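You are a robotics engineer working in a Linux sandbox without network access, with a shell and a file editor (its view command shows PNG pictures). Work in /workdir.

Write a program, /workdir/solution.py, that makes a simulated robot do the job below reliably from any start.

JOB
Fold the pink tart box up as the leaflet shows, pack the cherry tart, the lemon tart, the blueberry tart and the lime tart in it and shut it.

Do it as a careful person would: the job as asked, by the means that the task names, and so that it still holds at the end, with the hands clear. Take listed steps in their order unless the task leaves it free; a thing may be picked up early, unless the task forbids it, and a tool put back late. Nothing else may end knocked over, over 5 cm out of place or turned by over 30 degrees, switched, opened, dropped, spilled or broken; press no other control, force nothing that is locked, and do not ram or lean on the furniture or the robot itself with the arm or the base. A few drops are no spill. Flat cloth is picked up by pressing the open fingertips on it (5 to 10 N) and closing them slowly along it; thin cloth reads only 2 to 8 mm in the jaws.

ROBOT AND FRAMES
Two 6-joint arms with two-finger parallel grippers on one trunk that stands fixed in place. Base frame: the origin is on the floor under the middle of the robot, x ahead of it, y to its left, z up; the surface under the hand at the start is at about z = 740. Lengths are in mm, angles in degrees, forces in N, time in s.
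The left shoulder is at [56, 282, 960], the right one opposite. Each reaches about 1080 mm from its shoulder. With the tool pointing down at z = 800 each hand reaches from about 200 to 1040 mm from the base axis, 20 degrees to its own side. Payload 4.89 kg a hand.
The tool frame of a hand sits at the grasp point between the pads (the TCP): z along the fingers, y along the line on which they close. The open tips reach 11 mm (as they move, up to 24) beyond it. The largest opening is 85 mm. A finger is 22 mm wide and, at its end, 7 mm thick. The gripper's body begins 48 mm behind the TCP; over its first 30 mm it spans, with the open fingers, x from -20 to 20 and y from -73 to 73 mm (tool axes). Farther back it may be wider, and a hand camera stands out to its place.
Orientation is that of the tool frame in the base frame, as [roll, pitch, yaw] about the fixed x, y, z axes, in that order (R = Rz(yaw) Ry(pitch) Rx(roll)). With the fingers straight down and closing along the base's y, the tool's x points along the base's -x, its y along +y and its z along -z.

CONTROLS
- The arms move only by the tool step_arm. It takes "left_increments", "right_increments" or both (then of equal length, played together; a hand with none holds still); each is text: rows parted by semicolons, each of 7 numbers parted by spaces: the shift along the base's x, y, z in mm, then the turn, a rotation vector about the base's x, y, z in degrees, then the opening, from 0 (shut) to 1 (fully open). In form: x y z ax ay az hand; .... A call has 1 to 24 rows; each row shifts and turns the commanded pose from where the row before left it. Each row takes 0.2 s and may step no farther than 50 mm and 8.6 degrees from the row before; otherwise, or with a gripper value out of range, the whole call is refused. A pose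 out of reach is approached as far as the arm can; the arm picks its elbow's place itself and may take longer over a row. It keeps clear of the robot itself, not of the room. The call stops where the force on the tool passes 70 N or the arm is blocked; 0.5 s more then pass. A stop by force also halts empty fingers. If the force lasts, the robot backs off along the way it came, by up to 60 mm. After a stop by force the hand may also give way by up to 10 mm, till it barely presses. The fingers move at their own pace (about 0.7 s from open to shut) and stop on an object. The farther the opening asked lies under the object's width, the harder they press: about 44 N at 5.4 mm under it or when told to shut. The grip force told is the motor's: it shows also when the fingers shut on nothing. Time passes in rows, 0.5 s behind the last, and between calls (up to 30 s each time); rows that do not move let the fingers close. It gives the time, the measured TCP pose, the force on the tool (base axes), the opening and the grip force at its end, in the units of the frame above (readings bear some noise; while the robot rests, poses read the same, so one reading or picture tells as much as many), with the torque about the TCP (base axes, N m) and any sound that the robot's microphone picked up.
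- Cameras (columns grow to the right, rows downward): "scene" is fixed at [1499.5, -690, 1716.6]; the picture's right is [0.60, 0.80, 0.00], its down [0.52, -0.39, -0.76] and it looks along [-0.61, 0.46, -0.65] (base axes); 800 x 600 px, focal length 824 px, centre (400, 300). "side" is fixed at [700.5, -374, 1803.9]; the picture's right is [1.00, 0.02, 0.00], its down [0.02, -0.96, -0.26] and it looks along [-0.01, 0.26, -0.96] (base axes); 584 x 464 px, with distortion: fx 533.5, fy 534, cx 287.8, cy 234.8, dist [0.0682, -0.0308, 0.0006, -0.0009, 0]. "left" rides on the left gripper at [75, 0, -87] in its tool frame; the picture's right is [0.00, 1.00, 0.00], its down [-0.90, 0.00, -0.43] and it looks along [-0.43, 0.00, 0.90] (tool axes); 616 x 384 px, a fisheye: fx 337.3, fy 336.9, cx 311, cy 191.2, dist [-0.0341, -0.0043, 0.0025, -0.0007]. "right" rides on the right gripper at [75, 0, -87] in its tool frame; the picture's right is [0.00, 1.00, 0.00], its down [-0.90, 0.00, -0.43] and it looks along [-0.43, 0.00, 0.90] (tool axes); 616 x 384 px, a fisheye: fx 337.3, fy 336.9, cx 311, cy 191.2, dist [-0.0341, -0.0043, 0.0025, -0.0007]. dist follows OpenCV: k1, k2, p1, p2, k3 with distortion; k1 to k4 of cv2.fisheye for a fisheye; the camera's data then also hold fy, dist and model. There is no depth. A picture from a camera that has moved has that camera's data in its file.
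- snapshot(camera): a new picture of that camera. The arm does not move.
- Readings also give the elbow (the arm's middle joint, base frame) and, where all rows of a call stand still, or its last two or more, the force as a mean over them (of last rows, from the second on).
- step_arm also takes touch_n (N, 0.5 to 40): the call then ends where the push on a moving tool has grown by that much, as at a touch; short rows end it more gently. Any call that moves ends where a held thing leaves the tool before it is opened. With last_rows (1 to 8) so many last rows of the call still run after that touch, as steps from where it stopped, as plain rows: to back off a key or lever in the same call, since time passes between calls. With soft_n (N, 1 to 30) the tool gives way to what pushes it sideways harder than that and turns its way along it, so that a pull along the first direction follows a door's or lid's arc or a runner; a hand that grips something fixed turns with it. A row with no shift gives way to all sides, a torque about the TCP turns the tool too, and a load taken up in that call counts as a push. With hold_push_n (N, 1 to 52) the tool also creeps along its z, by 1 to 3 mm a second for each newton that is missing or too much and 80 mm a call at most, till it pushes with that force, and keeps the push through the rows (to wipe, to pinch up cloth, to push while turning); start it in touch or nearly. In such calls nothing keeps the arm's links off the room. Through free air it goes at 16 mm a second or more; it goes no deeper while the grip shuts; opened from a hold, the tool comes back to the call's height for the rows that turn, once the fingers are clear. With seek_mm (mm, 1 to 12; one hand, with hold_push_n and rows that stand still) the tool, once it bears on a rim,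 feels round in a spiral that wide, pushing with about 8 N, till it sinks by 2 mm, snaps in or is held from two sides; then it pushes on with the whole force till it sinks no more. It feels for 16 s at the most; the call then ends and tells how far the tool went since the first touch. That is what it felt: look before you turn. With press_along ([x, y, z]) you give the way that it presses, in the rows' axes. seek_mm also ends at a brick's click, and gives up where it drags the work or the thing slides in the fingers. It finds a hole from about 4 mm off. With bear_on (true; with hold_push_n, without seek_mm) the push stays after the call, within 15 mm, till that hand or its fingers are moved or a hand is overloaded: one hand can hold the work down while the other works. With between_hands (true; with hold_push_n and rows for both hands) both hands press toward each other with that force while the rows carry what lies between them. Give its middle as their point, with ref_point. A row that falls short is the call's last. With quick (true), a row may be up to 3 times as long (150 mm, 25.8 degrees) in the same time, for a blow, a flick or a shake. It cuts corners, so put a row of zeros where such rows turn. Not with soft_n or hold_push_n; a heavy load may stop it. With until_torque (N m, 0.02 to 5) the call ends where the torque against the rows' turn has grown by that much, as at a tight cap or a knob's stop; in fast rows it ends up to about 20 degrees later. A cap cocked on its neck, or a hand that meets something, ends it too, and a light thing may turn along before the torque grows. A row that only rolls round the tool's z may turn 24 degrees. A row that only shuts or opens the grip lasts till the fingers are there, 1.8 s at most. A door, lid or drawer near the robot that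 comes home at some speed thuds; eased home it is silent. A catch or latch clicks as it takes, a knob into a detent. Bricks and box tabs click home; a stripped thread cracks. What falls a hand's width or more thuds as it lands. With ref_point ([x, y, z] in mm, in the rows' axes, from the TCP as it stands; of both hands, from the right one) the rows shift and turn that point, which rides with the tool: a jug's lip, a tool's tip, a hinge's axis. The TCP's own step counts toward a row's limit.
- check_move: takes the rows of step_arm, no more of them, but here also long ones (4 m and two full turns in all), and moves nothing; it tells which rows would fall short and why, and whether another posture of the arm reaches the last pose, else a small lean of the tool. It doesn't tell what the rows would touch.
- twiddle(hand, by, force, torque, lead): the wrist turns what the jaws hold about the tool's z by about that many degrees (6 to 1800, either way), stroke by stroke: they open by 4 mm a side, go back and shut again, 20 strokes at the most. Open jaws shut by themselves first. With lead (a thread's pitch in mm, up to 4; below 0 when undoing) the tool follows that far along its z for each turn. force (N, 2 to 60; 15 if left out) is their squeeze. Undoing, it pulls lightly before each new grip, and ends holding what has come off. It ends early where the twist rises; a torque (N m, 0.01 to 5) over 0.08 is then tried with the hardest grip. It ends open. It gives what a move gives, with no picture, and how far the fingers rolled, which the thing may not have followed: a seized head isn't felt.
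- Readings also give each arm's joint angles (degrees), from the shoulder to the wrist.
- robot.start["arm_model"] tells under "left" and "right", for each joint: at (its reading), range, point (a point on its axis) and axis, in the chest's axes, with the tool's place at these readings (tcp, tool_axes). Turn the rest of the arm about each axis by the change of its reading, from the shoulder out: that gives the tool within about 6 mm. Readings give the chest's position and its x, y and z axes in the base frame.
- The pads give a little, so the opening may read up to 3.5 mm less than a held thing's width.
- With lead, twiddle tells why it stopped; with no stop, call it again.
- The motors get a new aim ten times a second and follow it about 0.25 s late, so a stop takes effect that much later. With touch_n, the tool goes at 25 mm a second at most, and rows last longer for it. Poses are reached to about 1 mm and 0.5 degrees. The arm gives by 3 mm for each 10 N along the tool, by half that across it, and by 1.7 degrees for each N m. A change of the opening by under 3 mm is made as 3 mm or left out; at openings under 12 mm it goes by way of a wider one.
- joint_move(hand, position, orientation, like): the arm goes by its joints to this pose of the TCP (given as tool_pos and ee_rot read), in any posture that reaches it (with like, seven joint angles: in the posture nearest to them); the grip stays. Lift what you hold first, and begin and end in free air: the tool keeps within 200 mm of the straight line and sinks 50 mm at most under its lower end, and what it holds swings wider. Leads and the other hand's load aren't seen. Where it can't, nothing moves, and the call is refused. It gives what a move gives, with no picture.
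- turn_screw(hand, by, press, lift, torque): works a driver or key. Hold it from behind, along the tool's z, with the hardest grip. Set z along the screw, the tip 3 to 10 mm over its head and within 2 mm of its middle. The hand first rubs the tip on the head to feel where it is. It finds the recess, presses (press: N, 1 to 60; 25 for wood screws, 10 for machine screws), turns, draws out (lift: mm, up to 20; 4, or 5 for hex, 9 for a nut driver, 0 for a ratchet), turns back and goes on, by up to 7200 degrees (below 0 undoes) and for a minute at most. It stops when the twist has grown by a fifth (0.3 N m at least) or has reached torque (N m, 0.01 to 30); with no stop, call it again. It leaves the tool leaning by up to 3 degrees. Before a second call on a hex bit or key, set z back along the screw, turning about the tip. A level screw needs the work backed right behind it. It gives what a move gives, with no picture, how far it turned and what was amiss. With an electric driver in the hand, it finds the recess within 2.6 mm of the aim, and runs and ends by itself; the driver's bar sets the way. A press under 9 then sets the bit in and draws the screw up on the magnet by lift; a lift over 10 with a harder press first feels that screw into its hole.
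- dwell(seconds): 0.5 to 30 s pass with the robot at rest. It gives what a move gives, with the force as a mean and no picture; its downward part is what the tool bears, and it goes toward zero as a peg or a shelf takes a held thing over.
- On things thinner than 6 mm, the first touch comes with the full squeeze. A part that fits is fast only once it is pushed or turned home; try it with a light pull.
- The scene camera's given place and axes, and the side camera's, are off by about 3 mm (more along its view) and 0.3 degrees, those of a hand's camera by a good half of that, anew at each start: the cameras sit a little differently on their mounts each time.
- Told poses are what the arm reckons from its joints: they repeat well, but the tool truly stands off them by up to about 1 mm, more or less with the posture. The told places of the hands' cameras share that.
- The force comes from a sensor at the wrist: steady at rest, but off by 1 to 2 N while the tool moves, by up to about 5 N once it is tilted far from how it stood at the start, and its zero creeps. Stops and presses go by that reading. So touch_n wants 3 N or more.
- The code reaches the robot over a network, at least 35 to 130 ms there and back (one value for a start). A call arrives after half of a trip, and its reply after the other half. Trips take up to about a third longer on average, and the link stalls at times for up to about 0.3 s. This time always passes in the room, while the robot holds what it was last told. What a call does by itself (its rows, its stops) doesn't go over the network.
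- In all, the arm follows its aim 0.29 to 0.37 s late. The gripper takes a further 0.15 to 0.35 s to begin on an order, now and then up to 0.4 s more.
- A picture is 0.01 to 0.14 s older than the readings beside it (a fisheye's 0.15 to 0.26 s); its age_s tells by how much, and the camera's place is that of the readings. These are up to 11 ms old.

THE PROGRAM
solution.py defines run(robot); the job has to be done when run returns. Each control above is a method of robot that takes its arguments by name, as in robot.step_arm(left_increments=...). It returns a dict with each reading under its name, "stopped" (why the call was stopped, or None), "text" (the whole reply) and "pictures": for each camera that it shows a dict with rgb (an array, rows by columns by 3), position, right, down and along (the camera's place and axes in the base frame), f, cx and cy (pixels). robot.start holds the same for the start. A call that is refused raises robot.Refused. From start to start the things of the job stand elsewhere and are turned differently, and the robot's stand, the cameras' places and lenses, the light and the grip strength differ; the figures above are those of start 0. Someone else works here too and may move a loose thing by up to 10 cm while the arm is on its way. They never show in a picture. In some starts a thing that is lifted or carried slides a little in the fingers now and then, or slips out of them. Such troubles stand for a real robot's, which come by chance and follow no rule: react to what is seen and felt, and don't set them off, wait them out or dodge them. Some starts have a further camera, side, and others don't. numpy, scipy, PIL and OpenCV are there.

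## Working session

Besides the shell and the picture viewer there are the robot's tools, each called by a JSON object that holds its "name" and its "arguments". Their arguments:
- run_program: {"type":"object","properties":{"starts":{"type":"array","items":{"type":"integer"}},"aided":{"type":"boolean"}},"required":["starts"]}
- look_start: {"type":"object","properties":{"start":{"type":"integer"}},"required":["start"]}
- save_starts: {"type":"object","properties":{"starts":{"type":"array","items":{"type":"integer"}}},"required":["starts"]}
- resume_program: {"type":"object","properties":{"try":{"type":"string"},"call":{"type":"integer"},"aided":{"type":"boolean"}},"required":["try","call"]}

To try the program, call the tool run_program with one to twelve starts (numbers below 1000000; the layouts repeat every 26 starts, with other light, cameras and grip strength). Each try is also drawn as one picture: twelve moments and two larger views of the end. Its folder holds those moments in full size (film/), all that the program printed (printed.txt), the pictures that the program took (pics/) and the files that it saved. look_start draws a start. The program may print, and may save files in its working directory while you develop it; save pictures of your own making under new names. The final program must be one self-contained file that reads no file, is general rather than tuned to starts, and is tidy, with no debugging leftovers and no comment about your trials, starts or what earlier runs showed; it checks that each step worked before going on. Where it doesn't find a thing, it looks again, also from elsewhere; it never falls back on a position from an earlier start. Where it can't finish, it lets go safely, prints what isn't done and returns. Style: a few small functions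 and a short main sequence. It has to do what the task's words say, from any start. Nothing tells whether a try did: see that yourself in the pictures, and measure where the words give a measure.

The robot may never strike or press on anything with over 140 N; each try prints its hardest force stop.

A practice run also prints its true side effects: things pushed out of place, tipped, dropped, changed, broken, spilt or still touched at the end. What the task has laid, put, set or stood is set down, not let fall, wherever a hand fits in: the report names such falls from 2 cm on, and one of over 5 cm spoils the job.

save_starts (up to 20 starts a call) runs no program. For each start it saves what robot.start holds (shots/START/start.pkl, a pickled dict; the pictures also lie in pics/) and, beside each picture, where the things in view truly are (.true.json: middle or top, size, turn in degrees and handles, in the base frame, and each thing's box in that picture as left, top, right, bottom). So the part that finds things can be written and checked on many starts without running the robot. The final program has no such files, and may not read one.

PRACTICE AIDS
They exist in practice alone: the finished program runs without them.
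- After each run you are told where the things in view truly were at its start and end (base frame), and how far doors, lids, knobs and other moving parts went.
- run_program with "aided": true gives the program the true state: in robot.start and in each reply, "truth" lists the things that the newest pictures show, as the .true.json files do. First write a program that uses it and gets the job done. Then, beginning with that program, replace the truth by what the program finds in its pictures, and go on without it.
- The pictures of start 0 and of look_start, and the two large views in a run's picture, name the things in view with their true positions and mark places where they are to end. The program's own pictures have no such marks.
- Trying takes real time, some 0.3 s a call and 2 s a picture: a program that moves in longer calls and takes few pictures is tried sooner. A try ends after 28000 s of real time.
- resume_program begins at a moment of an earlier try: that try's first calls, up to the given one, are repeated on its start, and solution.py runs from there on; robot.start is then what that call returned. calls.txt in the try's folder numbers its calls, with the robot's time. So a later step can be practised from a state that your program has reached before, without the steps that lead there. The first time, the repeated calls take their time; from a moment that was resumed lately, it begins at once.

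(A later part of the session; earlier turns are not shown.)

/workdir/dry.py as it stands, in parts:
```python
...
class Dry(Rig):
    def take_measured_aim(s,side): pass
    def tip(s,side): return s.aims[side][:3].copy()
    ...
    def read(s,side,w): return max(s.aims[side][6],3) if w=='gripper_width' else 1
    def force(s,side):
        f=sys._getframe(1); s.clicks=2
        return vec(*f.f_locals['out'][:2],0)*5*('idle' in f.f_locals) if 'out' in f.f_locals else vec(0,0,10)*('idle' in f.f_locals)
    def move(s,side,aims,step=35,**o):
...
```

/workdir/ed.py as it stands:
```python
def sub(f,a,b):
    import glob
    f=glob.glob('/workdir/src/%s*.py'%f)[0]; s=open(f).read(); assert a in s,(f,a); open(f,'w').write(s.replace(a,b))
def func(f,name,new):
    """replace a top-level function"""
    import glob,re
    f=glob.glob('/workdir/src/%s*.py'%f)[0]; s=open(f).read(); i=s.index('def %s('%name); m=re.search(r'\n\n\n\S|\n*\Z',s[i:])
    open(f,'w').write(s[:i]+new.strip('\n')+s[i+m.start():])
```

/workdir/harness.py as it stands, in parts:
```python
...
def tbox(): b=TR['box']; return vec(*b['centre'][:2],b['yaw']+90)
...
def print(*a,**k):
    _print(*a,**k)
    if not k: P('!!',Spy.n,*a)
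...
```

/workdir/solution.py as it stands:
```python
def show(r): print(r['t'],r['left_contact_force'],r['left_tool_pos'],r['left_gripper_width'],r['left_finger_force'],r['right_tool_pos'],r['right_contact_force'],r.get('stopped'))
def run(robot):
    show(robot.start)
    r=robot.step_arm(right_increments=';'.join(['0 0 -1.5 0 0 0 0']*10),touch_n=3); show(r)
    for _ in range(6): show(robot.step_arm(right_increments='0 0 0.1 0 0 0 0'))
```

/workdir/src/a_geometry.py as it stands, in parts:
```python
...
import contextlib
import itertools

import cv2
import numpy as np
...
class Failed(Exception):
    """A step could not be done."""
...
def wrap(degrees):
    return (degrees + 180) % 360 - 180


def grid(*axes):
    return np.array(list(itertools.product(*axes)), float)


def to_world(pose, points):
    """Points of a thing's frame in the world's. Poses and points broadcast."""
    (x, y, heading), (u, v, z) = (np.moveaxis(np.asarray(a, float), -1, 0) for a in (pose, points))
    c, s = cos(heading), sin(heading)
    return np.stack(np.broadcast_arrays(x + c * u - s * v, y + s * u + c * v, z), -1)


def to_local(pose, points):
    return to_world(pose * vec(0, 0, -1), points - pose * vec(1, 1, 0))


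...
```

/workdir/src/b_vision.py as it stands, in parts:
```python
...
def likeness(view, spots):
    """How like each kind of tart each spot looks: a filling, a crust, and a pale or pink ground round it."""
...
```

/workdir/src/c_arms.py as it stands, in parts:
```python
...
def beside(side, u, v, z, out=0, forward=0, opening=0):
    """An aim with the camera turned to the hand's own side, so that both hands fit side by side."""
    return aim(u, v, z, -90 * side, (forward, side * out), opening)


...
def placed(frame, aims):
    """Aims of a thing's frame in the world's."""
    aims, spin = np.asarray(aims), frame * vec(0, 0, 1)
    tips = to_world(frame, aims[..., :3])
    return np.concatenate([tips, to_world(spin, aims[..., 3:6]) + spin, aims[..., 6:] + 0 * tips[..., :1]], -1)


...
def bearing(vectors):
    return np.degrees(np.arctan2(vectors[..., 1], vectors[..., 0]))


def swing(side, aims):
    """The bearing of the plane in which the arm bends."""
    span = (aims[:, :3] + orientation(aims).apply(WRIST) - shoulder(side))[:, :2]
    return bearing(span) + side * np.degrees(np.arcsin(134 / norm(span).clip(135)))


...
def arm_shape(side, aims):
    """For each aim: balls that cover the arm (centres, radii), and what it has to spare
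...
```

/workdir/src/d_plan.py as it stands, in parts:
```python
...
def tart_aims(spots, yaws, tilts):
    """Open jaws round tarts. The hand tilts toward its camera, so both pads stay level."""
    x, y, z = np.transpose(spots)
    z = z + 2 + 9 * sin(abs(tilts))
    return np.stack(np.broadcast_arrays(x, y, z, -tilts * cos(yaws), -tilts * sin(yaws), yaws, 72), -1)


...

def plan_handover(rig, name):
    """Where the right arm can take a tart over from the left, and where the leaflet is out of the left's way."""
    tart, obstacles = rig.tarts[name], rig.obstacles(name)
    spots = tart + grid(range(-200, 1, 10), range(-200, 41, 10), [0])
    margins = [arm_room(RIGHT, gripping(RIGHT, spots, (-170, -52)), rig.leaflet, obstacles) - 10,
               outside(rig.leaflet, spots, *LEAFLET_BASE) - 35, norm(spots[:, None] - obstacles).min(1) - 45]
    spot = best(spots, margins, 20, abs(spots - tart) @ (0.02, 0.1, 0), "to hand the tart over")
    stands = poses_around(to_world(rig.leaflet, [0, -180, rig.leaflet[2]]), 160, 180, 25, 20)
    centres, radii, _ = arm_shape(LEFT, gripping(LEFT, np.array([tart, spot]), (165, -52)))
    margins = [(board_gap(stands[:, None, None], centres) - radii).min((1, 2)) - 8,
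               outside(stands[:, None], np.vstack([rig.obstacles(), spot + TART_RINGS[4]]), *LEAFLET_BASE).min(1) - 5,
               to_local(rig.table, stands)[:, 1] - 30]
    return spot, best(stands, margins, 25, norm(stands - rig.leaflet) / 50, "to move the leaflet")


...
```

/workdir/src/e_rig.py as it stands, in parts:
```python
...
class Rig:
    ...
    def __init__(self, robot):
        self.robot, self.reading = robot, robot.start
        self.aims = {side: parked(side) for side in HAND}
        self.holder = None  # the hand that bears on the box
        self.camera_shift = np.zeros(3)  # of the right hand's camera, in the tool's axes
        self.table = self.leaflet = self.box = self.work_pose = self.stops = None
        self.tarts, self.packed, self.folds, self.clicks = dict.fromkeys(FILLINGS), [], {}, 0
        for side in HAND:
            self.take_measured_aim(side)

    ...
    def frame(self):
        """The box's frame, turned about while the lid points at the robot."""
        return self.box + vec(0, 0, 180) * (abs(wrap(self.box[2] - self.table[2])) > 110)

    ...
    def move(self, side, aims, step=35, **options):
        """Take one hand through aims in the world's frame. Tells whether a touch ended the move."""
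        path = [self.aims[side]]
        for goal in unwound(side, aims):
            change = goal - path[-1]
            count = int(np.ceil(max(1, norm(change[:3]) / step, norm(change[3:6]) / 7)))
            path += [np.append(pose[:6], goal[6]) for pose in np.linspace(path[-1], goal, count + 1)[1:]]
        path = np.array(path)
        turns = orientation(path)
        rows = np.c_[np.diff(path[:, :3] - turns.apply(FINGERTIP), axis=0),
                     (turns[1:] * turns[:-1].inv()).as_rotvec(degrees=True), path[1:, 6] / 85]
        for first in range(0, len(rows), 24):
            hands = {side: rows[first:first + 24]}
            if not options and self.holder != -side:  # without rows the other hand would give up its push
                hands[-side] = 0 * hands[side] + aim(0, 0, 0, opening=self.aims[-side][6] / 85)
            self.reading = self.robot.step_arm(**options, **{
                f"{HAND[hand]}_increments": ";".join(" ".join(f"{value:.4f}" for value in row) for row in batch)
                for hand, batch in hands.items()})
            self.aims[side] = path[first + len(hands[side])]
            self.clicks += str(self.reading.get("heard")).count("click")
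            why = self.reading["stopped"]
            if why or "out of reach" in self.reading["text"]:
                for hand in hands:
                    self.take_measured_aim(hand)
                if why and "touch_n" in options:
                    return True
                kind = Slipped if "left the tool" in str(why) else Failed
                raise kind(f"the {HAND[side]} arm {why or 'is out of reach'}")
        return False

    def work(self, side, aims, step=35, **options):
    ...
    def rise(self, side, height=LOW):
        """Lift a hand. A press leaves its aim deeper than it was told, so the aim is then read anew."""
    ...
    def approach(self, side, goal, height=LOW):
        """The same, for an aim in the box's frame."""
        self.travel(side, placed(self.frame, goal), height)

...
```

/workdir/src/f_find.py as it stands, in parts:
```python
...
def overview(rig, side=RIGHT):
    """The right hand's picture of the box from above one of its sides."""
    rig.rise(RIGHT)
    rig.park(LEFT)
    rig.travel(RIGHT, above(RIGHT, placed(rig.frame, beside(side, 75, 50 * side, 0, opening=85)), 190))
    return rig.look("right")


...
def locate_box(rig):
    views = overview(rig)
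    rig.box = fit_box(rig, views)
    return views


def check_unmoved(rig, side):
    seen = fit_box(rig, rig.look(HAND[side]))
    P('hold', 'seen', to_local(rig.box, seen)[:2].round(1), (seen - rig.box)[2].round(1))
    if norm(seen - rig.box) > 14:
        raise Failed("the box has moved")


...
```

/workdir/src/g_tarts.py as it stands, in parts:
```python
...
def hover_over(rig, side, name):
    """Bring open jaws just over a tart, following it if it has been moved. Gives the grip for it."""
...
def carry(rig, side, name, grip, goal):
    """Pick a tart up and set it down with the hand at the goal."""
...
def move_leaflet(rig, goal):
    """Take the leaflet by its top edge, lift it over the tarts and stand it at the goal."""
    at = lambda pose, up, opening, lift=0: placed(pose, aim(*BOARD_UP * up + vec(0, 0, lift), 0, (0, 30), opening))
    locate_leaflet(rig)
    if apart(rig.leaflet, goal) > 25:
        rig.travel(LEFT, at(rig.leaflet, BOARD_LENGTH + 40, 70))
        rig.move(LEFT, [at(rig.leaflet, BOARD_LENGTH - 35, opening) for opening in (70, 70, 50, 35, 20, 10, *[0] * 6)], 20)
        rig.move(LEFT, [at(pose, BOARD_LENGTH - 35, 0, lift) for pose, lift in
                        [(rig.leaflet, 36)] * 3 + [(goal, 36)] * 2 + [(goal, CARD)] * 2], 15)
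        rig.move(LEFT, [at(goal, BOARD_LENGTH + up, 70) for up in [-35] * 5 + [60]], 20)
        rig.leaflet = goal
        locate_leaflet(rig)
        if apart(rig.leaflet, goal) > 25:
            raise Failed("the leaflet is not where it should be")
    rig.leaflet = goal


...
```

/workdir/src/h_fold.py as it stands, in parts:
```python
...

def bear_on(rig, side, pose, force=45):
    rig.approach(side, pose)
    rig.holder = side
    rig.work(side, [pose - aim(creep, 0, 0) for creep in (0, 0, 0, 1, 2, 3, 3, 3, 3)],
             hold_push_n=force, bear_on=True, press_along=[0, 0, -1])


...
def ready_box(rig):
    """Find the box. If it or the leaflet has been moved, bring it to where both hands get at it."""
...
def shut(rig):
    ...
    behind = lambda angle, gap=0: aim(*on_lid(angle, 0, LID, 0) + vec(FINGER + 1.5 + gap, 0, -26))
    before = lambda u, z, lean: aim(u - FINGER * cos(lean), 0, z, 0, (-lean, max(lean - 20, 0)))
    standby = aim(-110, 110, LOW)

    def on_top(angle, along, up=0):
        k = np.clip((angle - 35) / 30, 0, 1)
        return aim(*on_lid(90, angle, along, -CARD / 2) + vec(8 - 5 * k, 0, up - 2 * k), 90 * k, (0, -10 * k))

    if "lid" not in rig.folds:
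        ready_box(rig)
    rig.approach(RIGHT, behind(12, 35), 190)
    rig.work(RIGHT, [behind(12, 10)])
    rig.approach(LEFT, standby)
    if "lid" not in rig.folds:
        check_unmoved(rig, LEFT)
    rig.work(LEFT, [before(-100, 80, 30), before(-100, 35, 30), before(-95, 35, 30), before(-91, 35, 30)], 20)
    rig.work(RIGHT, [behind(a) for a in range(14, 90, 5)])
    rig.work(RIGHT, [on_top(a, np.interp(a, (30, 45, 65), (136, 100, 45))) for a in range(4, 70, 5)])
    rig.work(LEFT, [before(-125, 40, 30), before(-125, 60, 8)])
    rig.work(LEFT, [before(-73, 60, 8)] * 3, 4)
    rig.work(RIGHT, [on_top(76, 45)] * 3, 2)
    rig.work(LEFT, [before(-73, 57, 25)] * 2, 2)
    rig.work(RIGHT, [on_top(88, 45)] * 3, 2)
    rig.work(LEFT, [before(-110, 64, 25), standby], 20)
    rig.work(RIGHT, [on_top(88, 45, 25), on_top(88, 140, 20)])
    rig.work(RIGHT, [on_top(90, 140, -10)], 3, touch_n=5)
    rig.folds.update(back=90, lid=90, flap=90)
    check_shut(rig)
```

```bash
cd /workdir; for s in 58 42 50; do grep -B5 -A3 "no tart" runs/077_start$s/log.txt | cut -c1-110; echo; done; cat runs/077*/log.txt | grep "^squeeze" | awk '{print $2}' | sort -n | uniq -c | tr '\n' ';'; cat runs/077*/log.txt | grep "^carried 35" | awk '{print $NF}' | sort -n | head -8 | tr '\n' ' '
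```

```text
hover lemon (0 0) 100 che:(-0.7 -0.8) lem:(2.3 -0.8) (-2 -1 0)
hover lemon (0 0) 26 lem:(1.3 -0.8) (-1 0 0)
squeeze 4 49.1 2.8
100 carry r[470.5 86.3 18.9] w48/0.0 F[0 -0 -0] stopped in row 14 (right hand): the held thing left the tool; 
carried 14 35 (470.5 86.27 18.9) 48.1 0
!! 114 stage_tarts: there is no tart in the jaws
hover lemon (20 0) 100 che:(3.5 -4.7) lem:(3.5 -2.7) (-51 -6 0)
hover lemon (25 0) 100 che:(1.5 -1.7) lem:(1.5 -1.7) (-2 1 0)
hover lemon (20 0) 26 che:(3.5 -0.7) (0 0 0)

hover cherry (-15 0) 100 lim:(-1.6 0.4) blu:(1.4 -0.6) che:(-0.6 -0.6) (1 -2 0)
hover cherry (-15 0) 26 lim:(-1.6 -1.6) blu:(3.4 -2.6) che:(-0.6 0.4) (0 1 0)
squeeze 4 49.7 3.2
395 carry r[396.8 17.8 64.9] w48/0.0 F[-0 1 0] stopped in row 7 (right hand): the held thing left the tool; th
carried 23 35 (396.8 17.85 64.9) 48.2 0
!! 409 pack: there is no tart in the jaws
hover cherry (-40 0) 100 che:(-1.2 -1.2) (-16 25 0)
hover cherry (0 0) 100 lem:(-0.2 -0.2) lim:(0.8 -0.2) che:(-1.2 -1.2) (0 0 0)
hover cherry (0 0) 26 lem:(0.8 0.8) lim:(-2.2 -3.2) che:(-0.2 -0.2) (1 1 0)

hover cherry (0 0) 26 che:(0.9 2.2) (0 1 0)
squeeze 5 50.3 1.9
carried 35 35 (464.2 190.7 1.9) 50.3 1.4
hover lemon (0 0) 100 lem:(0.6 1.4) (-4 0 0)
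hover lemon (0 0) 26 lem:(-0.4 3.4) (-1 2 0)
!! 65 stage_tarts: there is no tart in the jaws
== 1 stage_tarts from 21 t=107
hold seen (0.4 -0.4) 0
edge 4 floor -0.1 over -103

     65 4;     21 5;      2 6;      1 7;      2 8;      1 10;0.5 0.7 0.7 0.7 0.7 0.8 0.8 0.8 
```

```bash
cd /workdir && python3 - <<'E'
from ed import *
func('h','pack','''def lies_at(rig, u, v):
    """Whether a tart is seen at about this place in the box."""
    (view,), near = locate_box(rig), vec(1.1 * u, 1.1 * v, CARD) + grid(*[range(-12, 13, 2)] * 2, [0])
    P('packed', likeness(view, to_world(rig.box, near)).max())
    return likeness(view, to_world(rig.box, near)).max() > FAINT - 0.15


def pack(rig, name, u, v):
    if not lies_at(rig, u, v):
        ready_box(rig)
        grip = hover_over(rig, RIGHT, name)
        place = to_world(rig.box, [u, v, CARD])
        goals = tart_aims(place, rig.box[2] + bearing(vec(u, v)) + vec(0, 180), grip[1]) - aim(0, 0, 0, opening=10)
        carry(rig, RIGHT, name, grip, goals[abs(wrap(goals[:, 5] - swing(RIGHT, goals))).argmin()])
        if not lies_at(rig, u, v):
            raise Failed(f"the {name} tart is not in its place")
    del rig.tarts[name]
    rig.packed.append(to_world(rig.box, [u, v, 0]))
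''')
E
cat > exp_inj.py <<'E'

_work=Rig.work; _cnt={}; _plan={}
def work(self,side,aims,step=35,**o):
    k=getattr(attempt,'k',-1); N={7:8,8:5,10:18,11:9,12:9,13:7,14:2,19:11}
    if k in N and (self.holder==-side or k==19):
        if not _plan: r=np.random.default_rng(int(abs(self.box[0])*1000)); _plan.update({j:(r.integers(n),r.random()) for j,n in N.items()})
        _cnt[k]=_cnt.get(k,-1)+1
        if _cnt[k]==_plan[k][0]:
            aims=list(aims); m=1+int(_plan[k][1]*len(aims)); self.move(side,placed(self.frame,aims[:m]),step,**o); self.take_measured_aim(side)
            f=_sys._getframe(1); raise Failed('INJ %s #%d %d/%d'%(f.f_code.co_name,_cnt[k],m,len(aims)))
    return self.move(side,placed(self.frame,aims),step,**o)
Rig.work=work
E
Q="'all'" ./R - 0; cat exp_inj.py >> solution.py; sed -i 's/^    _print(\*a,\*\*k)$/    if k: _print(*a,**k)/' solution.py
```

```text
(no output)
```

{"name": "run_program", "arguments": {"starts": [34,52,67,59], "aided": true}}

```text
start 34: the program ran to its end; ended at 872 s after 376 calls; force stops 0; side effects: none; picture: runs/080_start34/film.png
truly, at the start (base frame, mm): pink tart box middle [625.0, 3.0, 741.0], turned -84.0 degrees; cherry tart middle [357.0, -78.0, 750.0], turned 143.0 degrees; pink tart box inside top [627.0, 3.0, 743.0], turned -84.0 degrees; lemon tart middle [302.0, 70.0, 750.0], turned 177.0 degrees; blueberry tart middle [930.0, -156.0, 750.0], turned -33.0 degrees; lime tart middle [1037.0, -68.0, 750.0], turned -44.0 degrees; box leaflet middle [598.0, 262.0, 873.0], turned -3.0 degrees; pink tart box left side middle [614.0, 110.0, 741.0], turned to -0.0 degrees (shut 90.0, open 0.0); pink tart box left back ear middle [725.0, 121.0, 741.0], turned to 0.0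 degrees (shut 90.0, open 0.0); pink tart box left front ear middle [502.0, 98.0, 741.0], turned to -0.0 degrees (shut 90.0, open 0.0); pink tart box back wall middle [737.0, 15.0, 741.0], turned to -0.0 degrees (shut 90.0, open 0.0); pink tart box front wall middle [513.0, -9.0, 741.0], turned to -0.0 degrees (shut 90.0, open 0.0); pink tart box wall top middle [485.0, -12.0, 741.0], turned to -0.0 degrees (shut 90.0, open 0.0); pink tart box left lid wing middle [836.0, 123.0, 741.0], turned to 0.0 degrees (shut 90.0, open 0.0); pink tart box inner wall middle [456.0, -15.0, 741.0], turned to -0.0 degrees (shut 90.0, open 0.0); pink tart box lid middle [843.0, 26.0, 741.0], turned to 0.0 degrees (shut 90.0, open 0.0)
truly, at the end (base frame, mm): pink tart box middle [526.0, -102.0, 741.0], turned -102.0 degrees; cherry tart middle [308.0, 158.0, 750.0], turned 161.0 degrees; pink tart box inside top [527.0, -103.0, 743.0], turned -102.0 degrees; lemon tart middle [302.0, 70.0, 750.0], turned 177.0 degrees; blueberry tart middle [269.0, -11.0, 750.0], turned 13.0 degrees; lime tart middle [560.0, 99.0, 750.0], turned -18.0 degrees; box leaflet middle [598.0, 262.0, 873.0], turned -3.0 degrees
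truly, parts that move: pink tart box left side turns from 90 (shut) to 0 (open) degrees: -0 at the start, -0 to 144.1 on the way, 88.7 at the end; pink tart box left back ear turns from 90 (shut) to 0 (open) degrees: 0 at the start, -19.8 to 149.6 on the way, 81.5 at the end; pink tart box left front ear turns from 90 (shut) to 0 (open) degrees: -0 at the start, -19.9 to 147.9 on the way, 89.6 at the end; pink tart box back wall turns from 90 (shut) to 0 (open) degrees: -0 at the start, -0 to 0.8 on the way, 0.2 at the end; pink tart box front wall turns from 90 (shut) to 0 (open) degrees: -0 at the start, -0 to 90.9 on the way, 89.5 at the end; pink tart box wall top turns from 90 (shut) to 0 (open) degrees: -0 at the start, -0 to 98.5 on the way, 80.5 at the end; pink tart box left lid wing turns from 90 (shut) to 0 (open) degrees: 0 at the start, 0 to 0 on the way, 0 at the end; pink tart box inner wall turns from 90 (shut) to 0 (open) degrees: -0 at the start, -0 to 100 on the way, 98.6 at the end

start 52: the program ran to its end; ended at 1236 s after 541 calls; force stops 2, the hardest at 76 N; side effects: none; picture: runs/080_start52/film.png
truly, at the start (base frame, mm): pink tart box middle [637.0, 1.0, 741.0], turned -105.0 degrees; cherry tart middle [314.0, -185.0, 750.0], turned 106.0 degrees; pink tart box inside top [639.0, 0.0, 743.0], turned -105.0 degrees; lemon tart middle [431.0, -176.0, 750.0], turned -176.0 degrees; blueberry tart middle [1084.0, 146.0, 750.0], turned -41.0 degrees; lime tart middle [950.0, 133.0, 750.0], turned 46.0 degrees; box leaflet middle [665.0, 276.0, 873.0], turned -2.0 degrees; pink tart box right back ear middle [717.0, -131.0, 741.0], turned to 0.0 degrees (shut 90.0, open 0.0); pink tart box right side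 middle [609.0, -103.0, 741.0], turned to -0.0 degrees (shut 90.0, open 0.0); pink tart box right lid wing middle [827.0, -150.0, 741.0], turned to 0.0 degrees (shut 90.0, open 0.0); pink tart box right front ear middle [501.0, -74.0, 741.0], turned to -0.0 degrees (shut 90.0, open 0.0); pink tart box left front ear middle [556.0, 133.0, 741.0], turned to -0.0 degrees (shut 90.0, open 0.0); pink tart box left side middle [665.0, 104.0, 741.0], turned to -0.0 degrees (shut 90.0, open 0.0); pink tart box back wall middle [745.0, -28.0, 741.0], turned to -0.0 degrees (shut 90.0, open 0.0); pink tart box lid middle [849.0, -56.0, 741.0], turned to 0.0 degrees (shut 90.0, open 0.0); pink tart box left back ear middle [773.0, 75.0, 741.0], turned to 0.0 degrees (shut 90.0, open 0.0)
truly, at the end (base frame, mm): pink tart box middle [531.0, -88.0, 742.0], turned -98.0 degrees; cherry tart middle [301.0, 137.0, 750.0], turned 121.0 degrees; pink tart box inside top [533.0, -89.0, 743.0], turned -98.0 degrees; lemon tart middle [382.0, 179.0, 750.0], turned -150.0 degrees; blueberry tart middle [622.0, 119.0, 750.0], turned -35.0 degrees; lime tart middle [534.0, 120.0, 750.0], turned 62.0 degrees
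truly, parts that move: pink tart box right back ear turns from 90 (shut) to 0 (open) degrees: 0 at the start, -19.2 to 148 on the way, 75.2 at the end; pink tart box right side turns from 90 (shut) to 0 (open) degrees: -0 at the start, -0 to 143.8 on the way, 80.3 at the end; pink tart box right lid wing turns from 90 (shut) to 0 (open) degrees: 0 at the start, 0 to 0 on the way, 0 at the end; pink tart box right front ear turns from 90 (shut) to 0 (open) degrees: -0 at the start, -19.2 to 147.9 on the way, 80.5 at the end; pink tart box left front ear turns from 90 (shut) to 0 (open) degrees: -0 at the start, -17.5 to 150.4 on the way, 83.2 at the end; pink tart box left side turns from 90 (shut) to 0 (open) degrees: -0 at the start, -0 to 143.1 on the way, 79.2 at the end; pink tart box back wall turns from 90 (shut) to 0 (open) degrees: -0 at the start, -0 to 0.6 on the way, 0 at the end; pink tart box lid turns from 90 (shut) to 0 (open) degrees: 0 at the start, -0.7 to 0 on the way, -0 at the end

start 67: the program ran to its end; ended at 1562 s after 699 calls; force stops 0; side effects: none; picture: runs/080_start67/film.png
truly, at the start (base frame, mm): pink tart box middle [680.0, -90.0, 741.0], turned -128.0 degrees; cherry tart middle [487.0, 77.0, 750.0], turned 129.0 degrees; pink tart box inside top [681.0, -91.0, 743.0], turned -128.0 degrees; lemon tart middle [621.0, 244.0, 750.0], turned 86.0 degrees; blueberry tart middle [921.0, -463.0, 750.0], turned 45.0 degrees; lime tart middle [1071.0, -441.0, 750.0], turned -42.0 degrees; pink tart box inner wall middle [546.0, 14.0, 741.0], turned to -0.0 degrees (shut 90.0, open 0.0); pink tart box wall top middle [568.0, -4.0, 741.0], turned to -0.0 degrees (shut 90.0, open 0.0); pink tart box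 left front ear middle [657.0, 63.0, 741.0], turned to -0.0 degrees (shut 90.0, open 0.0); pink tart box front wall middle [591.0, -21.0, 741.0], turned to -0.0 degrees (shut 90.0, open 0.0); pink tart box right side middle [614.0, -175.0, 741.0], turned to -0.0 degrees (shut 90.0, open 0.0); pink tart box right back ear middle [702.0, -244.0, 741.0], turned to 0.0 degrees (shut 90.0, open 0.0); pink tart box right front ear middle [525.0, -106.0, 741.0], turned to -0.0 degrees (shut 90.0, open 0.0); pink tart box left side middle [746.0, -6.0, 741.0], turned to -0.0 degrees (shut 90.0, open 0.0); pink tart box right lid wing middle [796.0, -304.0, 741.0], turned to 0.0 degrees (shut 90.0, open 0.0); pink tart box back wall middle [768.0, -160.0, 741.0], turned to -0.0 degrees (shut 90.0, open 0.0)
truly, at the end (base frame, mm): pink tart box middle [535.0, 3.0, 741.0], turned -127.0 degrees; cherry tart middle [491.0, -5.0, 753.0], turned 54.0 degrees; pink tart box inside top [536.0, 2.0, 743.0], turned -127.0 degrees; lemon tart middle [548.0, -44.0, 753.0], turned 139.0 degrees; blueberry tart middle [586.0, 10.0, 753.0], turned 44.0 degrees; lime tart middle [530.0, 52.0, 753.0], turned 54.0 degrees
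truly, parts that move: pink tart box inner wall turns from 90 (shut) to 0 (open) degrees: -0 at the start, -0 to 108.9 on the way, 89.8 at the end; pink tart box wall top turns from 90 (shut) to 0 (open) degrees: -0 at the start, -0 to 97.7 on the way, 89.5 at the end; pink tart box left front ear turns from 90 (shut) to 0 (open) degrees: -0 at the start, -22.1 to 146 on the way, 89.6 at the end; pink tart box front wall turns from 90 (shut) to 0 (open) degrees: -0 at the start, -0 to 93 on the way, 89.5 at the end; pink tart box right side turns from 90 (shut) to 0 (open) degrees: -0 at the start, -0 to 143.3 on the way, 90.2 at the end; pink tart box right back ear turns from 90 (shut) to 0 (open) degrees: 0 at the start, -18.1 to 172 on the way, 89.5 at the end; pink tart box right front ear turns from 90 (shut) to 0 (open) degrees: -0 at the start, -18.2 to 149.1 on the way, 89.6 at the end; pink tart box left side turns from 90 (shut) to 0 (open) degrees: -0 at the start, -0 to 145 on the way, 90.2 at the end

start 59: the program ran to its end; ended at 870 s after 374 calls; force stops 3, the hardest at 80 N; side effects: none; picture: runs/080_start59/film.png
truly, at the start (base frame, mm): pink tart box middle [533.0, -99.0, 741.0], turned -114.0 degrees; cherry tart middle [297.0, -127.0, 750.0], turned -81.0 degrees; pink tart box inside top [534.0, -99.0, 743.0], turned -114.0 degrees; lemon tart middle [257.0, 47.0, 750.0], turned 19.0 degrees; blueberry tart middle [951.0, 54.0, 750.0], turned -175.0 degrees; lime tart middle [956.0, -110.0, 750.0], turned 21.0 degrees; box leaflet middle [731.0, 272.0, 873.0], turned -3.0 degrees; pink tart box right back ear middle [591.0, -242.0, 741.0], turned to 0.0 degrees (shut 90.0, open 0.0); pink tart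 box right side middle [489.0, -196.0, 741.0], turned to -0.0 degrees (shut 90.0, open 0.0); pink tart box back wall middle [635.0, -144.0, 741.0], turned to -0.0 degrees (shut 90.0, open 0.0); pink tart box right lid wing middle [697.0, -277.0, 741.0], turned to 0.0 degrees (shut 90.0, open 0.0); pink tart box lid middle [733.0, -188.0, 741.0], turned to -0.0 degrees (shut 90.0, open 0.0); pink tart box left side middle [576.0, -1.0, 741.0], turned to -0.0 degrees (shut 90.0, open 0.0); pink tart box right front ear middle [387.0, -151.0, 741.0], turned to -0.0 degrees (shut 90.0, open 0.0); pink tart box left front ear middle [474.0, 45.0, 741.0], turned to -0.0 degrees (shut 90.0, open 0.0); pink tart box front wall middle [430.0, -53.0, 741.0], turned to -0.0 degrees (shut 90.0, open 0.0)
truly, at the end (base frame, mm): pink tart box middle [528.0, -82.0, 742.0], turned -99.0 degrees; cherry tart middle [458.0, 146.0, 750.0], turned -78.0 degrees; pink tart box inside top [530.0, -82.0, 743.0], turned -99.0 degrees; lemon tart middle [257.0, 47.0, 750.0], turned 19.0 degrees; blueberry tart middle [356.0, 153.0, 750.0], turned -140.0 degrees; lime tart middle [557.0, 122.0, 750.0], turned 50.0 degrees
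truly, parts that move: pink tart box right back ear turns from 90 (shut) to 0 (open) degrees: 0 at the start, -20.9 to 149.3 on the way, 76.3 at the end; pink tart box right side turns from 90 (shut) to 0 (open) degrees: -0 at the start, -0 to 144.5 on the way, 79 at the end; pink tart box back wall turns from 90 (shut) to 0 (open) degrees: -0 at the start, -0 to 0.5 on the way, 0 at the end; pink tart box right lid wing turns from 90 (shut) to 0 (open) degrees: 0 at the start, 0 to 0 on the way, 0 at the end; pink tart box lid turns from 90 (shut) to 0 (open) degrees: -0 at the start, -0.5 to -0 on the way, -0 at the end; pink tart box left side turns from 90 (shut) to 0 (open) degrees: -0 at the start, -0 to 143.1 on the way, 78.8 at the end; pink tart box right front ear turns from 90 (shut) to 0 (open) degrees: -0 at the start, -21 to 149 on the way, 80.5 at the end; pink tart box left front ear turns from 90 (shut) to 0 (open) degrees: -0 at the start, -17.5 to 149.3 on the way, 80.9 at the end
```

```bash
cd /workdir && ./L 200 '^hold\|^edge\|^confirm\|^hover\|^== [0-6] \|^== 1[5-8]\|^== 20\|^packed\|click, \|^calls\|^squeeze\|^carried\|^leaflet' | cut -c1-130
```

```text
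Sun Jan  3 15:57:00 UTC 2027
/workdir/runs/080_start34
36 carry r[308.3 158.2 2.1] w50/1.5 F[-1 0 1] stopped in row 10 (right hand): the held thing left the tool; the commanded pose is 
!! 138 fold_side: INJ crease #4 1/12
!! pry slipped left side 7.5
!! pry slipped left side 9
!! pry slipped left side 10.5
== 7 fold_side 1 from 123 t=354 H45-46 lbe=-7 lfe=-7 ls=75
!! 188 fold_ears: INJ fold_ears #4 5/5
== 8 fold_ears 1 from 171 t=467 H45-46 lbe=83 lfe=80
== 9 fold_ears -1 from 217 t=531 H43-45 rbe=80 rfe=76
!! 283 fold_front: INJ lock_front #15 1/2
!! 312 fold_front: the front wall is not under the fingers
!! 341 fold_front: the front wall is not under the fingers
!! 370 fold_front: the front wall is not under the fingers
== 10 fold_front from 243 t=866 H43-53 fw=90 iw=99 lfe=90 ls=89 rfe=90 rs=89 wt=80
== 11 park 1 from 375 t=872 
!! 376 Not done: fold_front, fold_wing, fold_wing, fold_flap, raise_back, pack, pack, pack, pack, shut
/workdir/runs/080_start52
27 carry r[377.4 86.8 18.5] w49/0.1 F[0 -1 0] stopped in row 24 (right hand): the held thing left the tool; the commanded pose is 
!! 41 stage_tarts: there is no tart in the jaws
188 move_leaflet l[837.7 104.4 303.5] w71/0.1 F[-0 1 -0] left hand out of reach, approached as far as the arm can: row 10 (row 10:
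!! 188 move_leaflet: the left arm is out of reach
265 carry r[635.4 121.1 24.4] w50/1.0 F[1 -0 -1] stopped in row 6 (right hand): the held thing left the tool; the commanded pose i
!! 286 fold_side: INJ pry #2 9/17
== 7 fold_side 1 from 273 t=645 H46-47 lbe=-6 lfe=-6 ls=74
!! 329 fold_ears: INJ bend_ear #3 3/7
== 8 fold_ears 1 from 314 t=751 H44-46 lbe=80 lfe=80
== 9 fold_ears -1 from 358 t=817 H44-45 rbe=76 rfe=76
!! 424 fold_front: INJ lock_front #15 2/2
!! 453 fold_front: the front wall is not under the fingers
495 roll_front r[-55.6 1.7 50.8] w0/29.0 F[1 1 4] H[-4 2 6|67.8 -3.8 6.2] | 2 -1 1  fw=69 iw=77 lbe=80 lfe=101 ls=92 rbe=75 rfe=10
!! 495 fold_front: the right arm stopped in row 14 (right hand): the force on the tool passed its limit at 76 N (the readings are 
536 roll_front r[-55.6 2.0 50.5] w0/28.9 F[0 2 5] H[-3 2 6|66.5 -3.9 6.0] | 1 -0 1  stopped in row 14 (right hand): the force on t
!! 536 fold_front: the right arm stopped in row 14 (right hand): the force on the tool passed its limit at 76 N (the readings are 
== 10 fold_front from 384 t=1230 H5-54 fw=54 iw=59 lfe=83 ls=79 rfe=80 rs=80 wt=48
== 11 park 1 from 540 t=1235 
!! 541 Not done: fold_front, fold_wing, fold_wing, fold_flap, raise_back, pack, pack, pack, pack, shut
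/workdir/runs/080_start59
== 7 fold_side 1 from 115 t=277 H44-45 lbe=-5 lfe=-5 ls=74
!! 150 fold_ears: INJ bend_ear #0 9/18
== 8 fold_ears 1 from 139 t=370 H44-45 lbe=80 lfe=76
== 9 fold_ears -1 from 180 t=435 H44-45 rbe=76 rfe=76
!! 245 fold_front: INJ lock_front #14 2/2
287 roll_front r[-57.9 0.8 51.5] w0/23.5 F[-2 -1 8] H[-2 -0 7|66.8 -3.3 6.8] | 2 -1 -0  fw=67 iw=78 lbe=80 lfe=102 ls=92 rbe=76 rf
!! 287 fold_front: the right arm stopped in row 13 (right hand): the force on the tool passed its limit at 70 N (the readings are 
328 roll_front r[-55.3 1.6 50.4] w0/23.1 F[-0 1 7] H[-2 0 8|66.5 -2.1 6.9] | 2 -0 -0  iw=76 wt=45 stopped in row 14 (right hand): 
!! 328 fold_front: the right arm stopped in row 14 (right hand): the force on the tool passed its limit at 77 N (the readings are 
369 roll_front r[-57.1 1.8 51.5] w0/23.1 F[0 -1 7] H[-2 -1 8|67.7 -2.8 6.7] | 3 -0 -0  stopped in row 14 (right hand): the force o
!! 369 fold_front: the right arm stopped in row 14 (right hand): the force on the tool passed its limit at 80 N (the readings are 
== 10 fold_front from 206 t=864 H7-52 fw=52 iw=57 lfe=81 ls=79 rfe=80 rs=79 wt=49
== 11 park 1 from 373 t=869 
!! 374 Not done: fold_front, fold_wing, fold_wing, fold_flap, raise_back, pack, pack, pack, pack, shut
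/workdir/runs/080_start67
!! 122 fold_side: INJ crease #3 1/5
!! pry slipped left side 7.5
!! pry slipped left side 9
!! pry slipped left side 10.5
== 7 fold_side 1 from 107 t=332 H43-46 lbe=-8 lfe=-8 ls=75
!! 171 fold_ears: INJ bend_ear #2 14/18
== 8 fold_ears 1 from 156 t=443 H44-46 lbe=80 lfe=75
== 9 fold_ears -1 from 202 t=509 H44-45 rbe=81 rfe=76
!! 243 fold_front: INJ feel_edge #1 1/5
244 rise r[358.6 133.4 90.7] w0/16.6 F[0 1 -0] H[-4 -3 44|584.0 -33.9 5.4] right hand out of reach, approached as far as the arm c
== 10 fold_front from 228 t=676 H43-56 fw=89 iw=90 lfe=90 ls=89 rfe=90 rs=89 wt=90
!! 312 fold_wing: INJ feel_edge #0 1/1
== 11 fold_wing -1 from 297 t=794 H45-46 rbe=92 rlw=93
!! 359 fold_wing: INJ crease #3 5/5
!! pry slipped left wing 7.5
!! pry slipped left wing 9
!! pry slipped left wing 10.5
== 12 fold_wing 1 from 344 t=926 H44-46 lbe=90 llw=93
!! 410 fold_flap: INJ pry #2 4/17
== 13 fold_flap from 396 t=1036 H46-47 lf=50
!! 452 raise_back: INJ raise_back #0 9/24
== 14 raise_back from 440 t=1135 H44-45 bw=28 rlw=90
!! 558 pack: the blueberry tart is not in its place
!! 646 shut: INJ shut #7 1/2
!! 664 haul: the blank has slid astray
shut (-1 -1 -0.89 -1) (-2.37 1.25)
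== 19 shut from 630 t=1557  bw=88 l=95 lf=85 rbe=90
```

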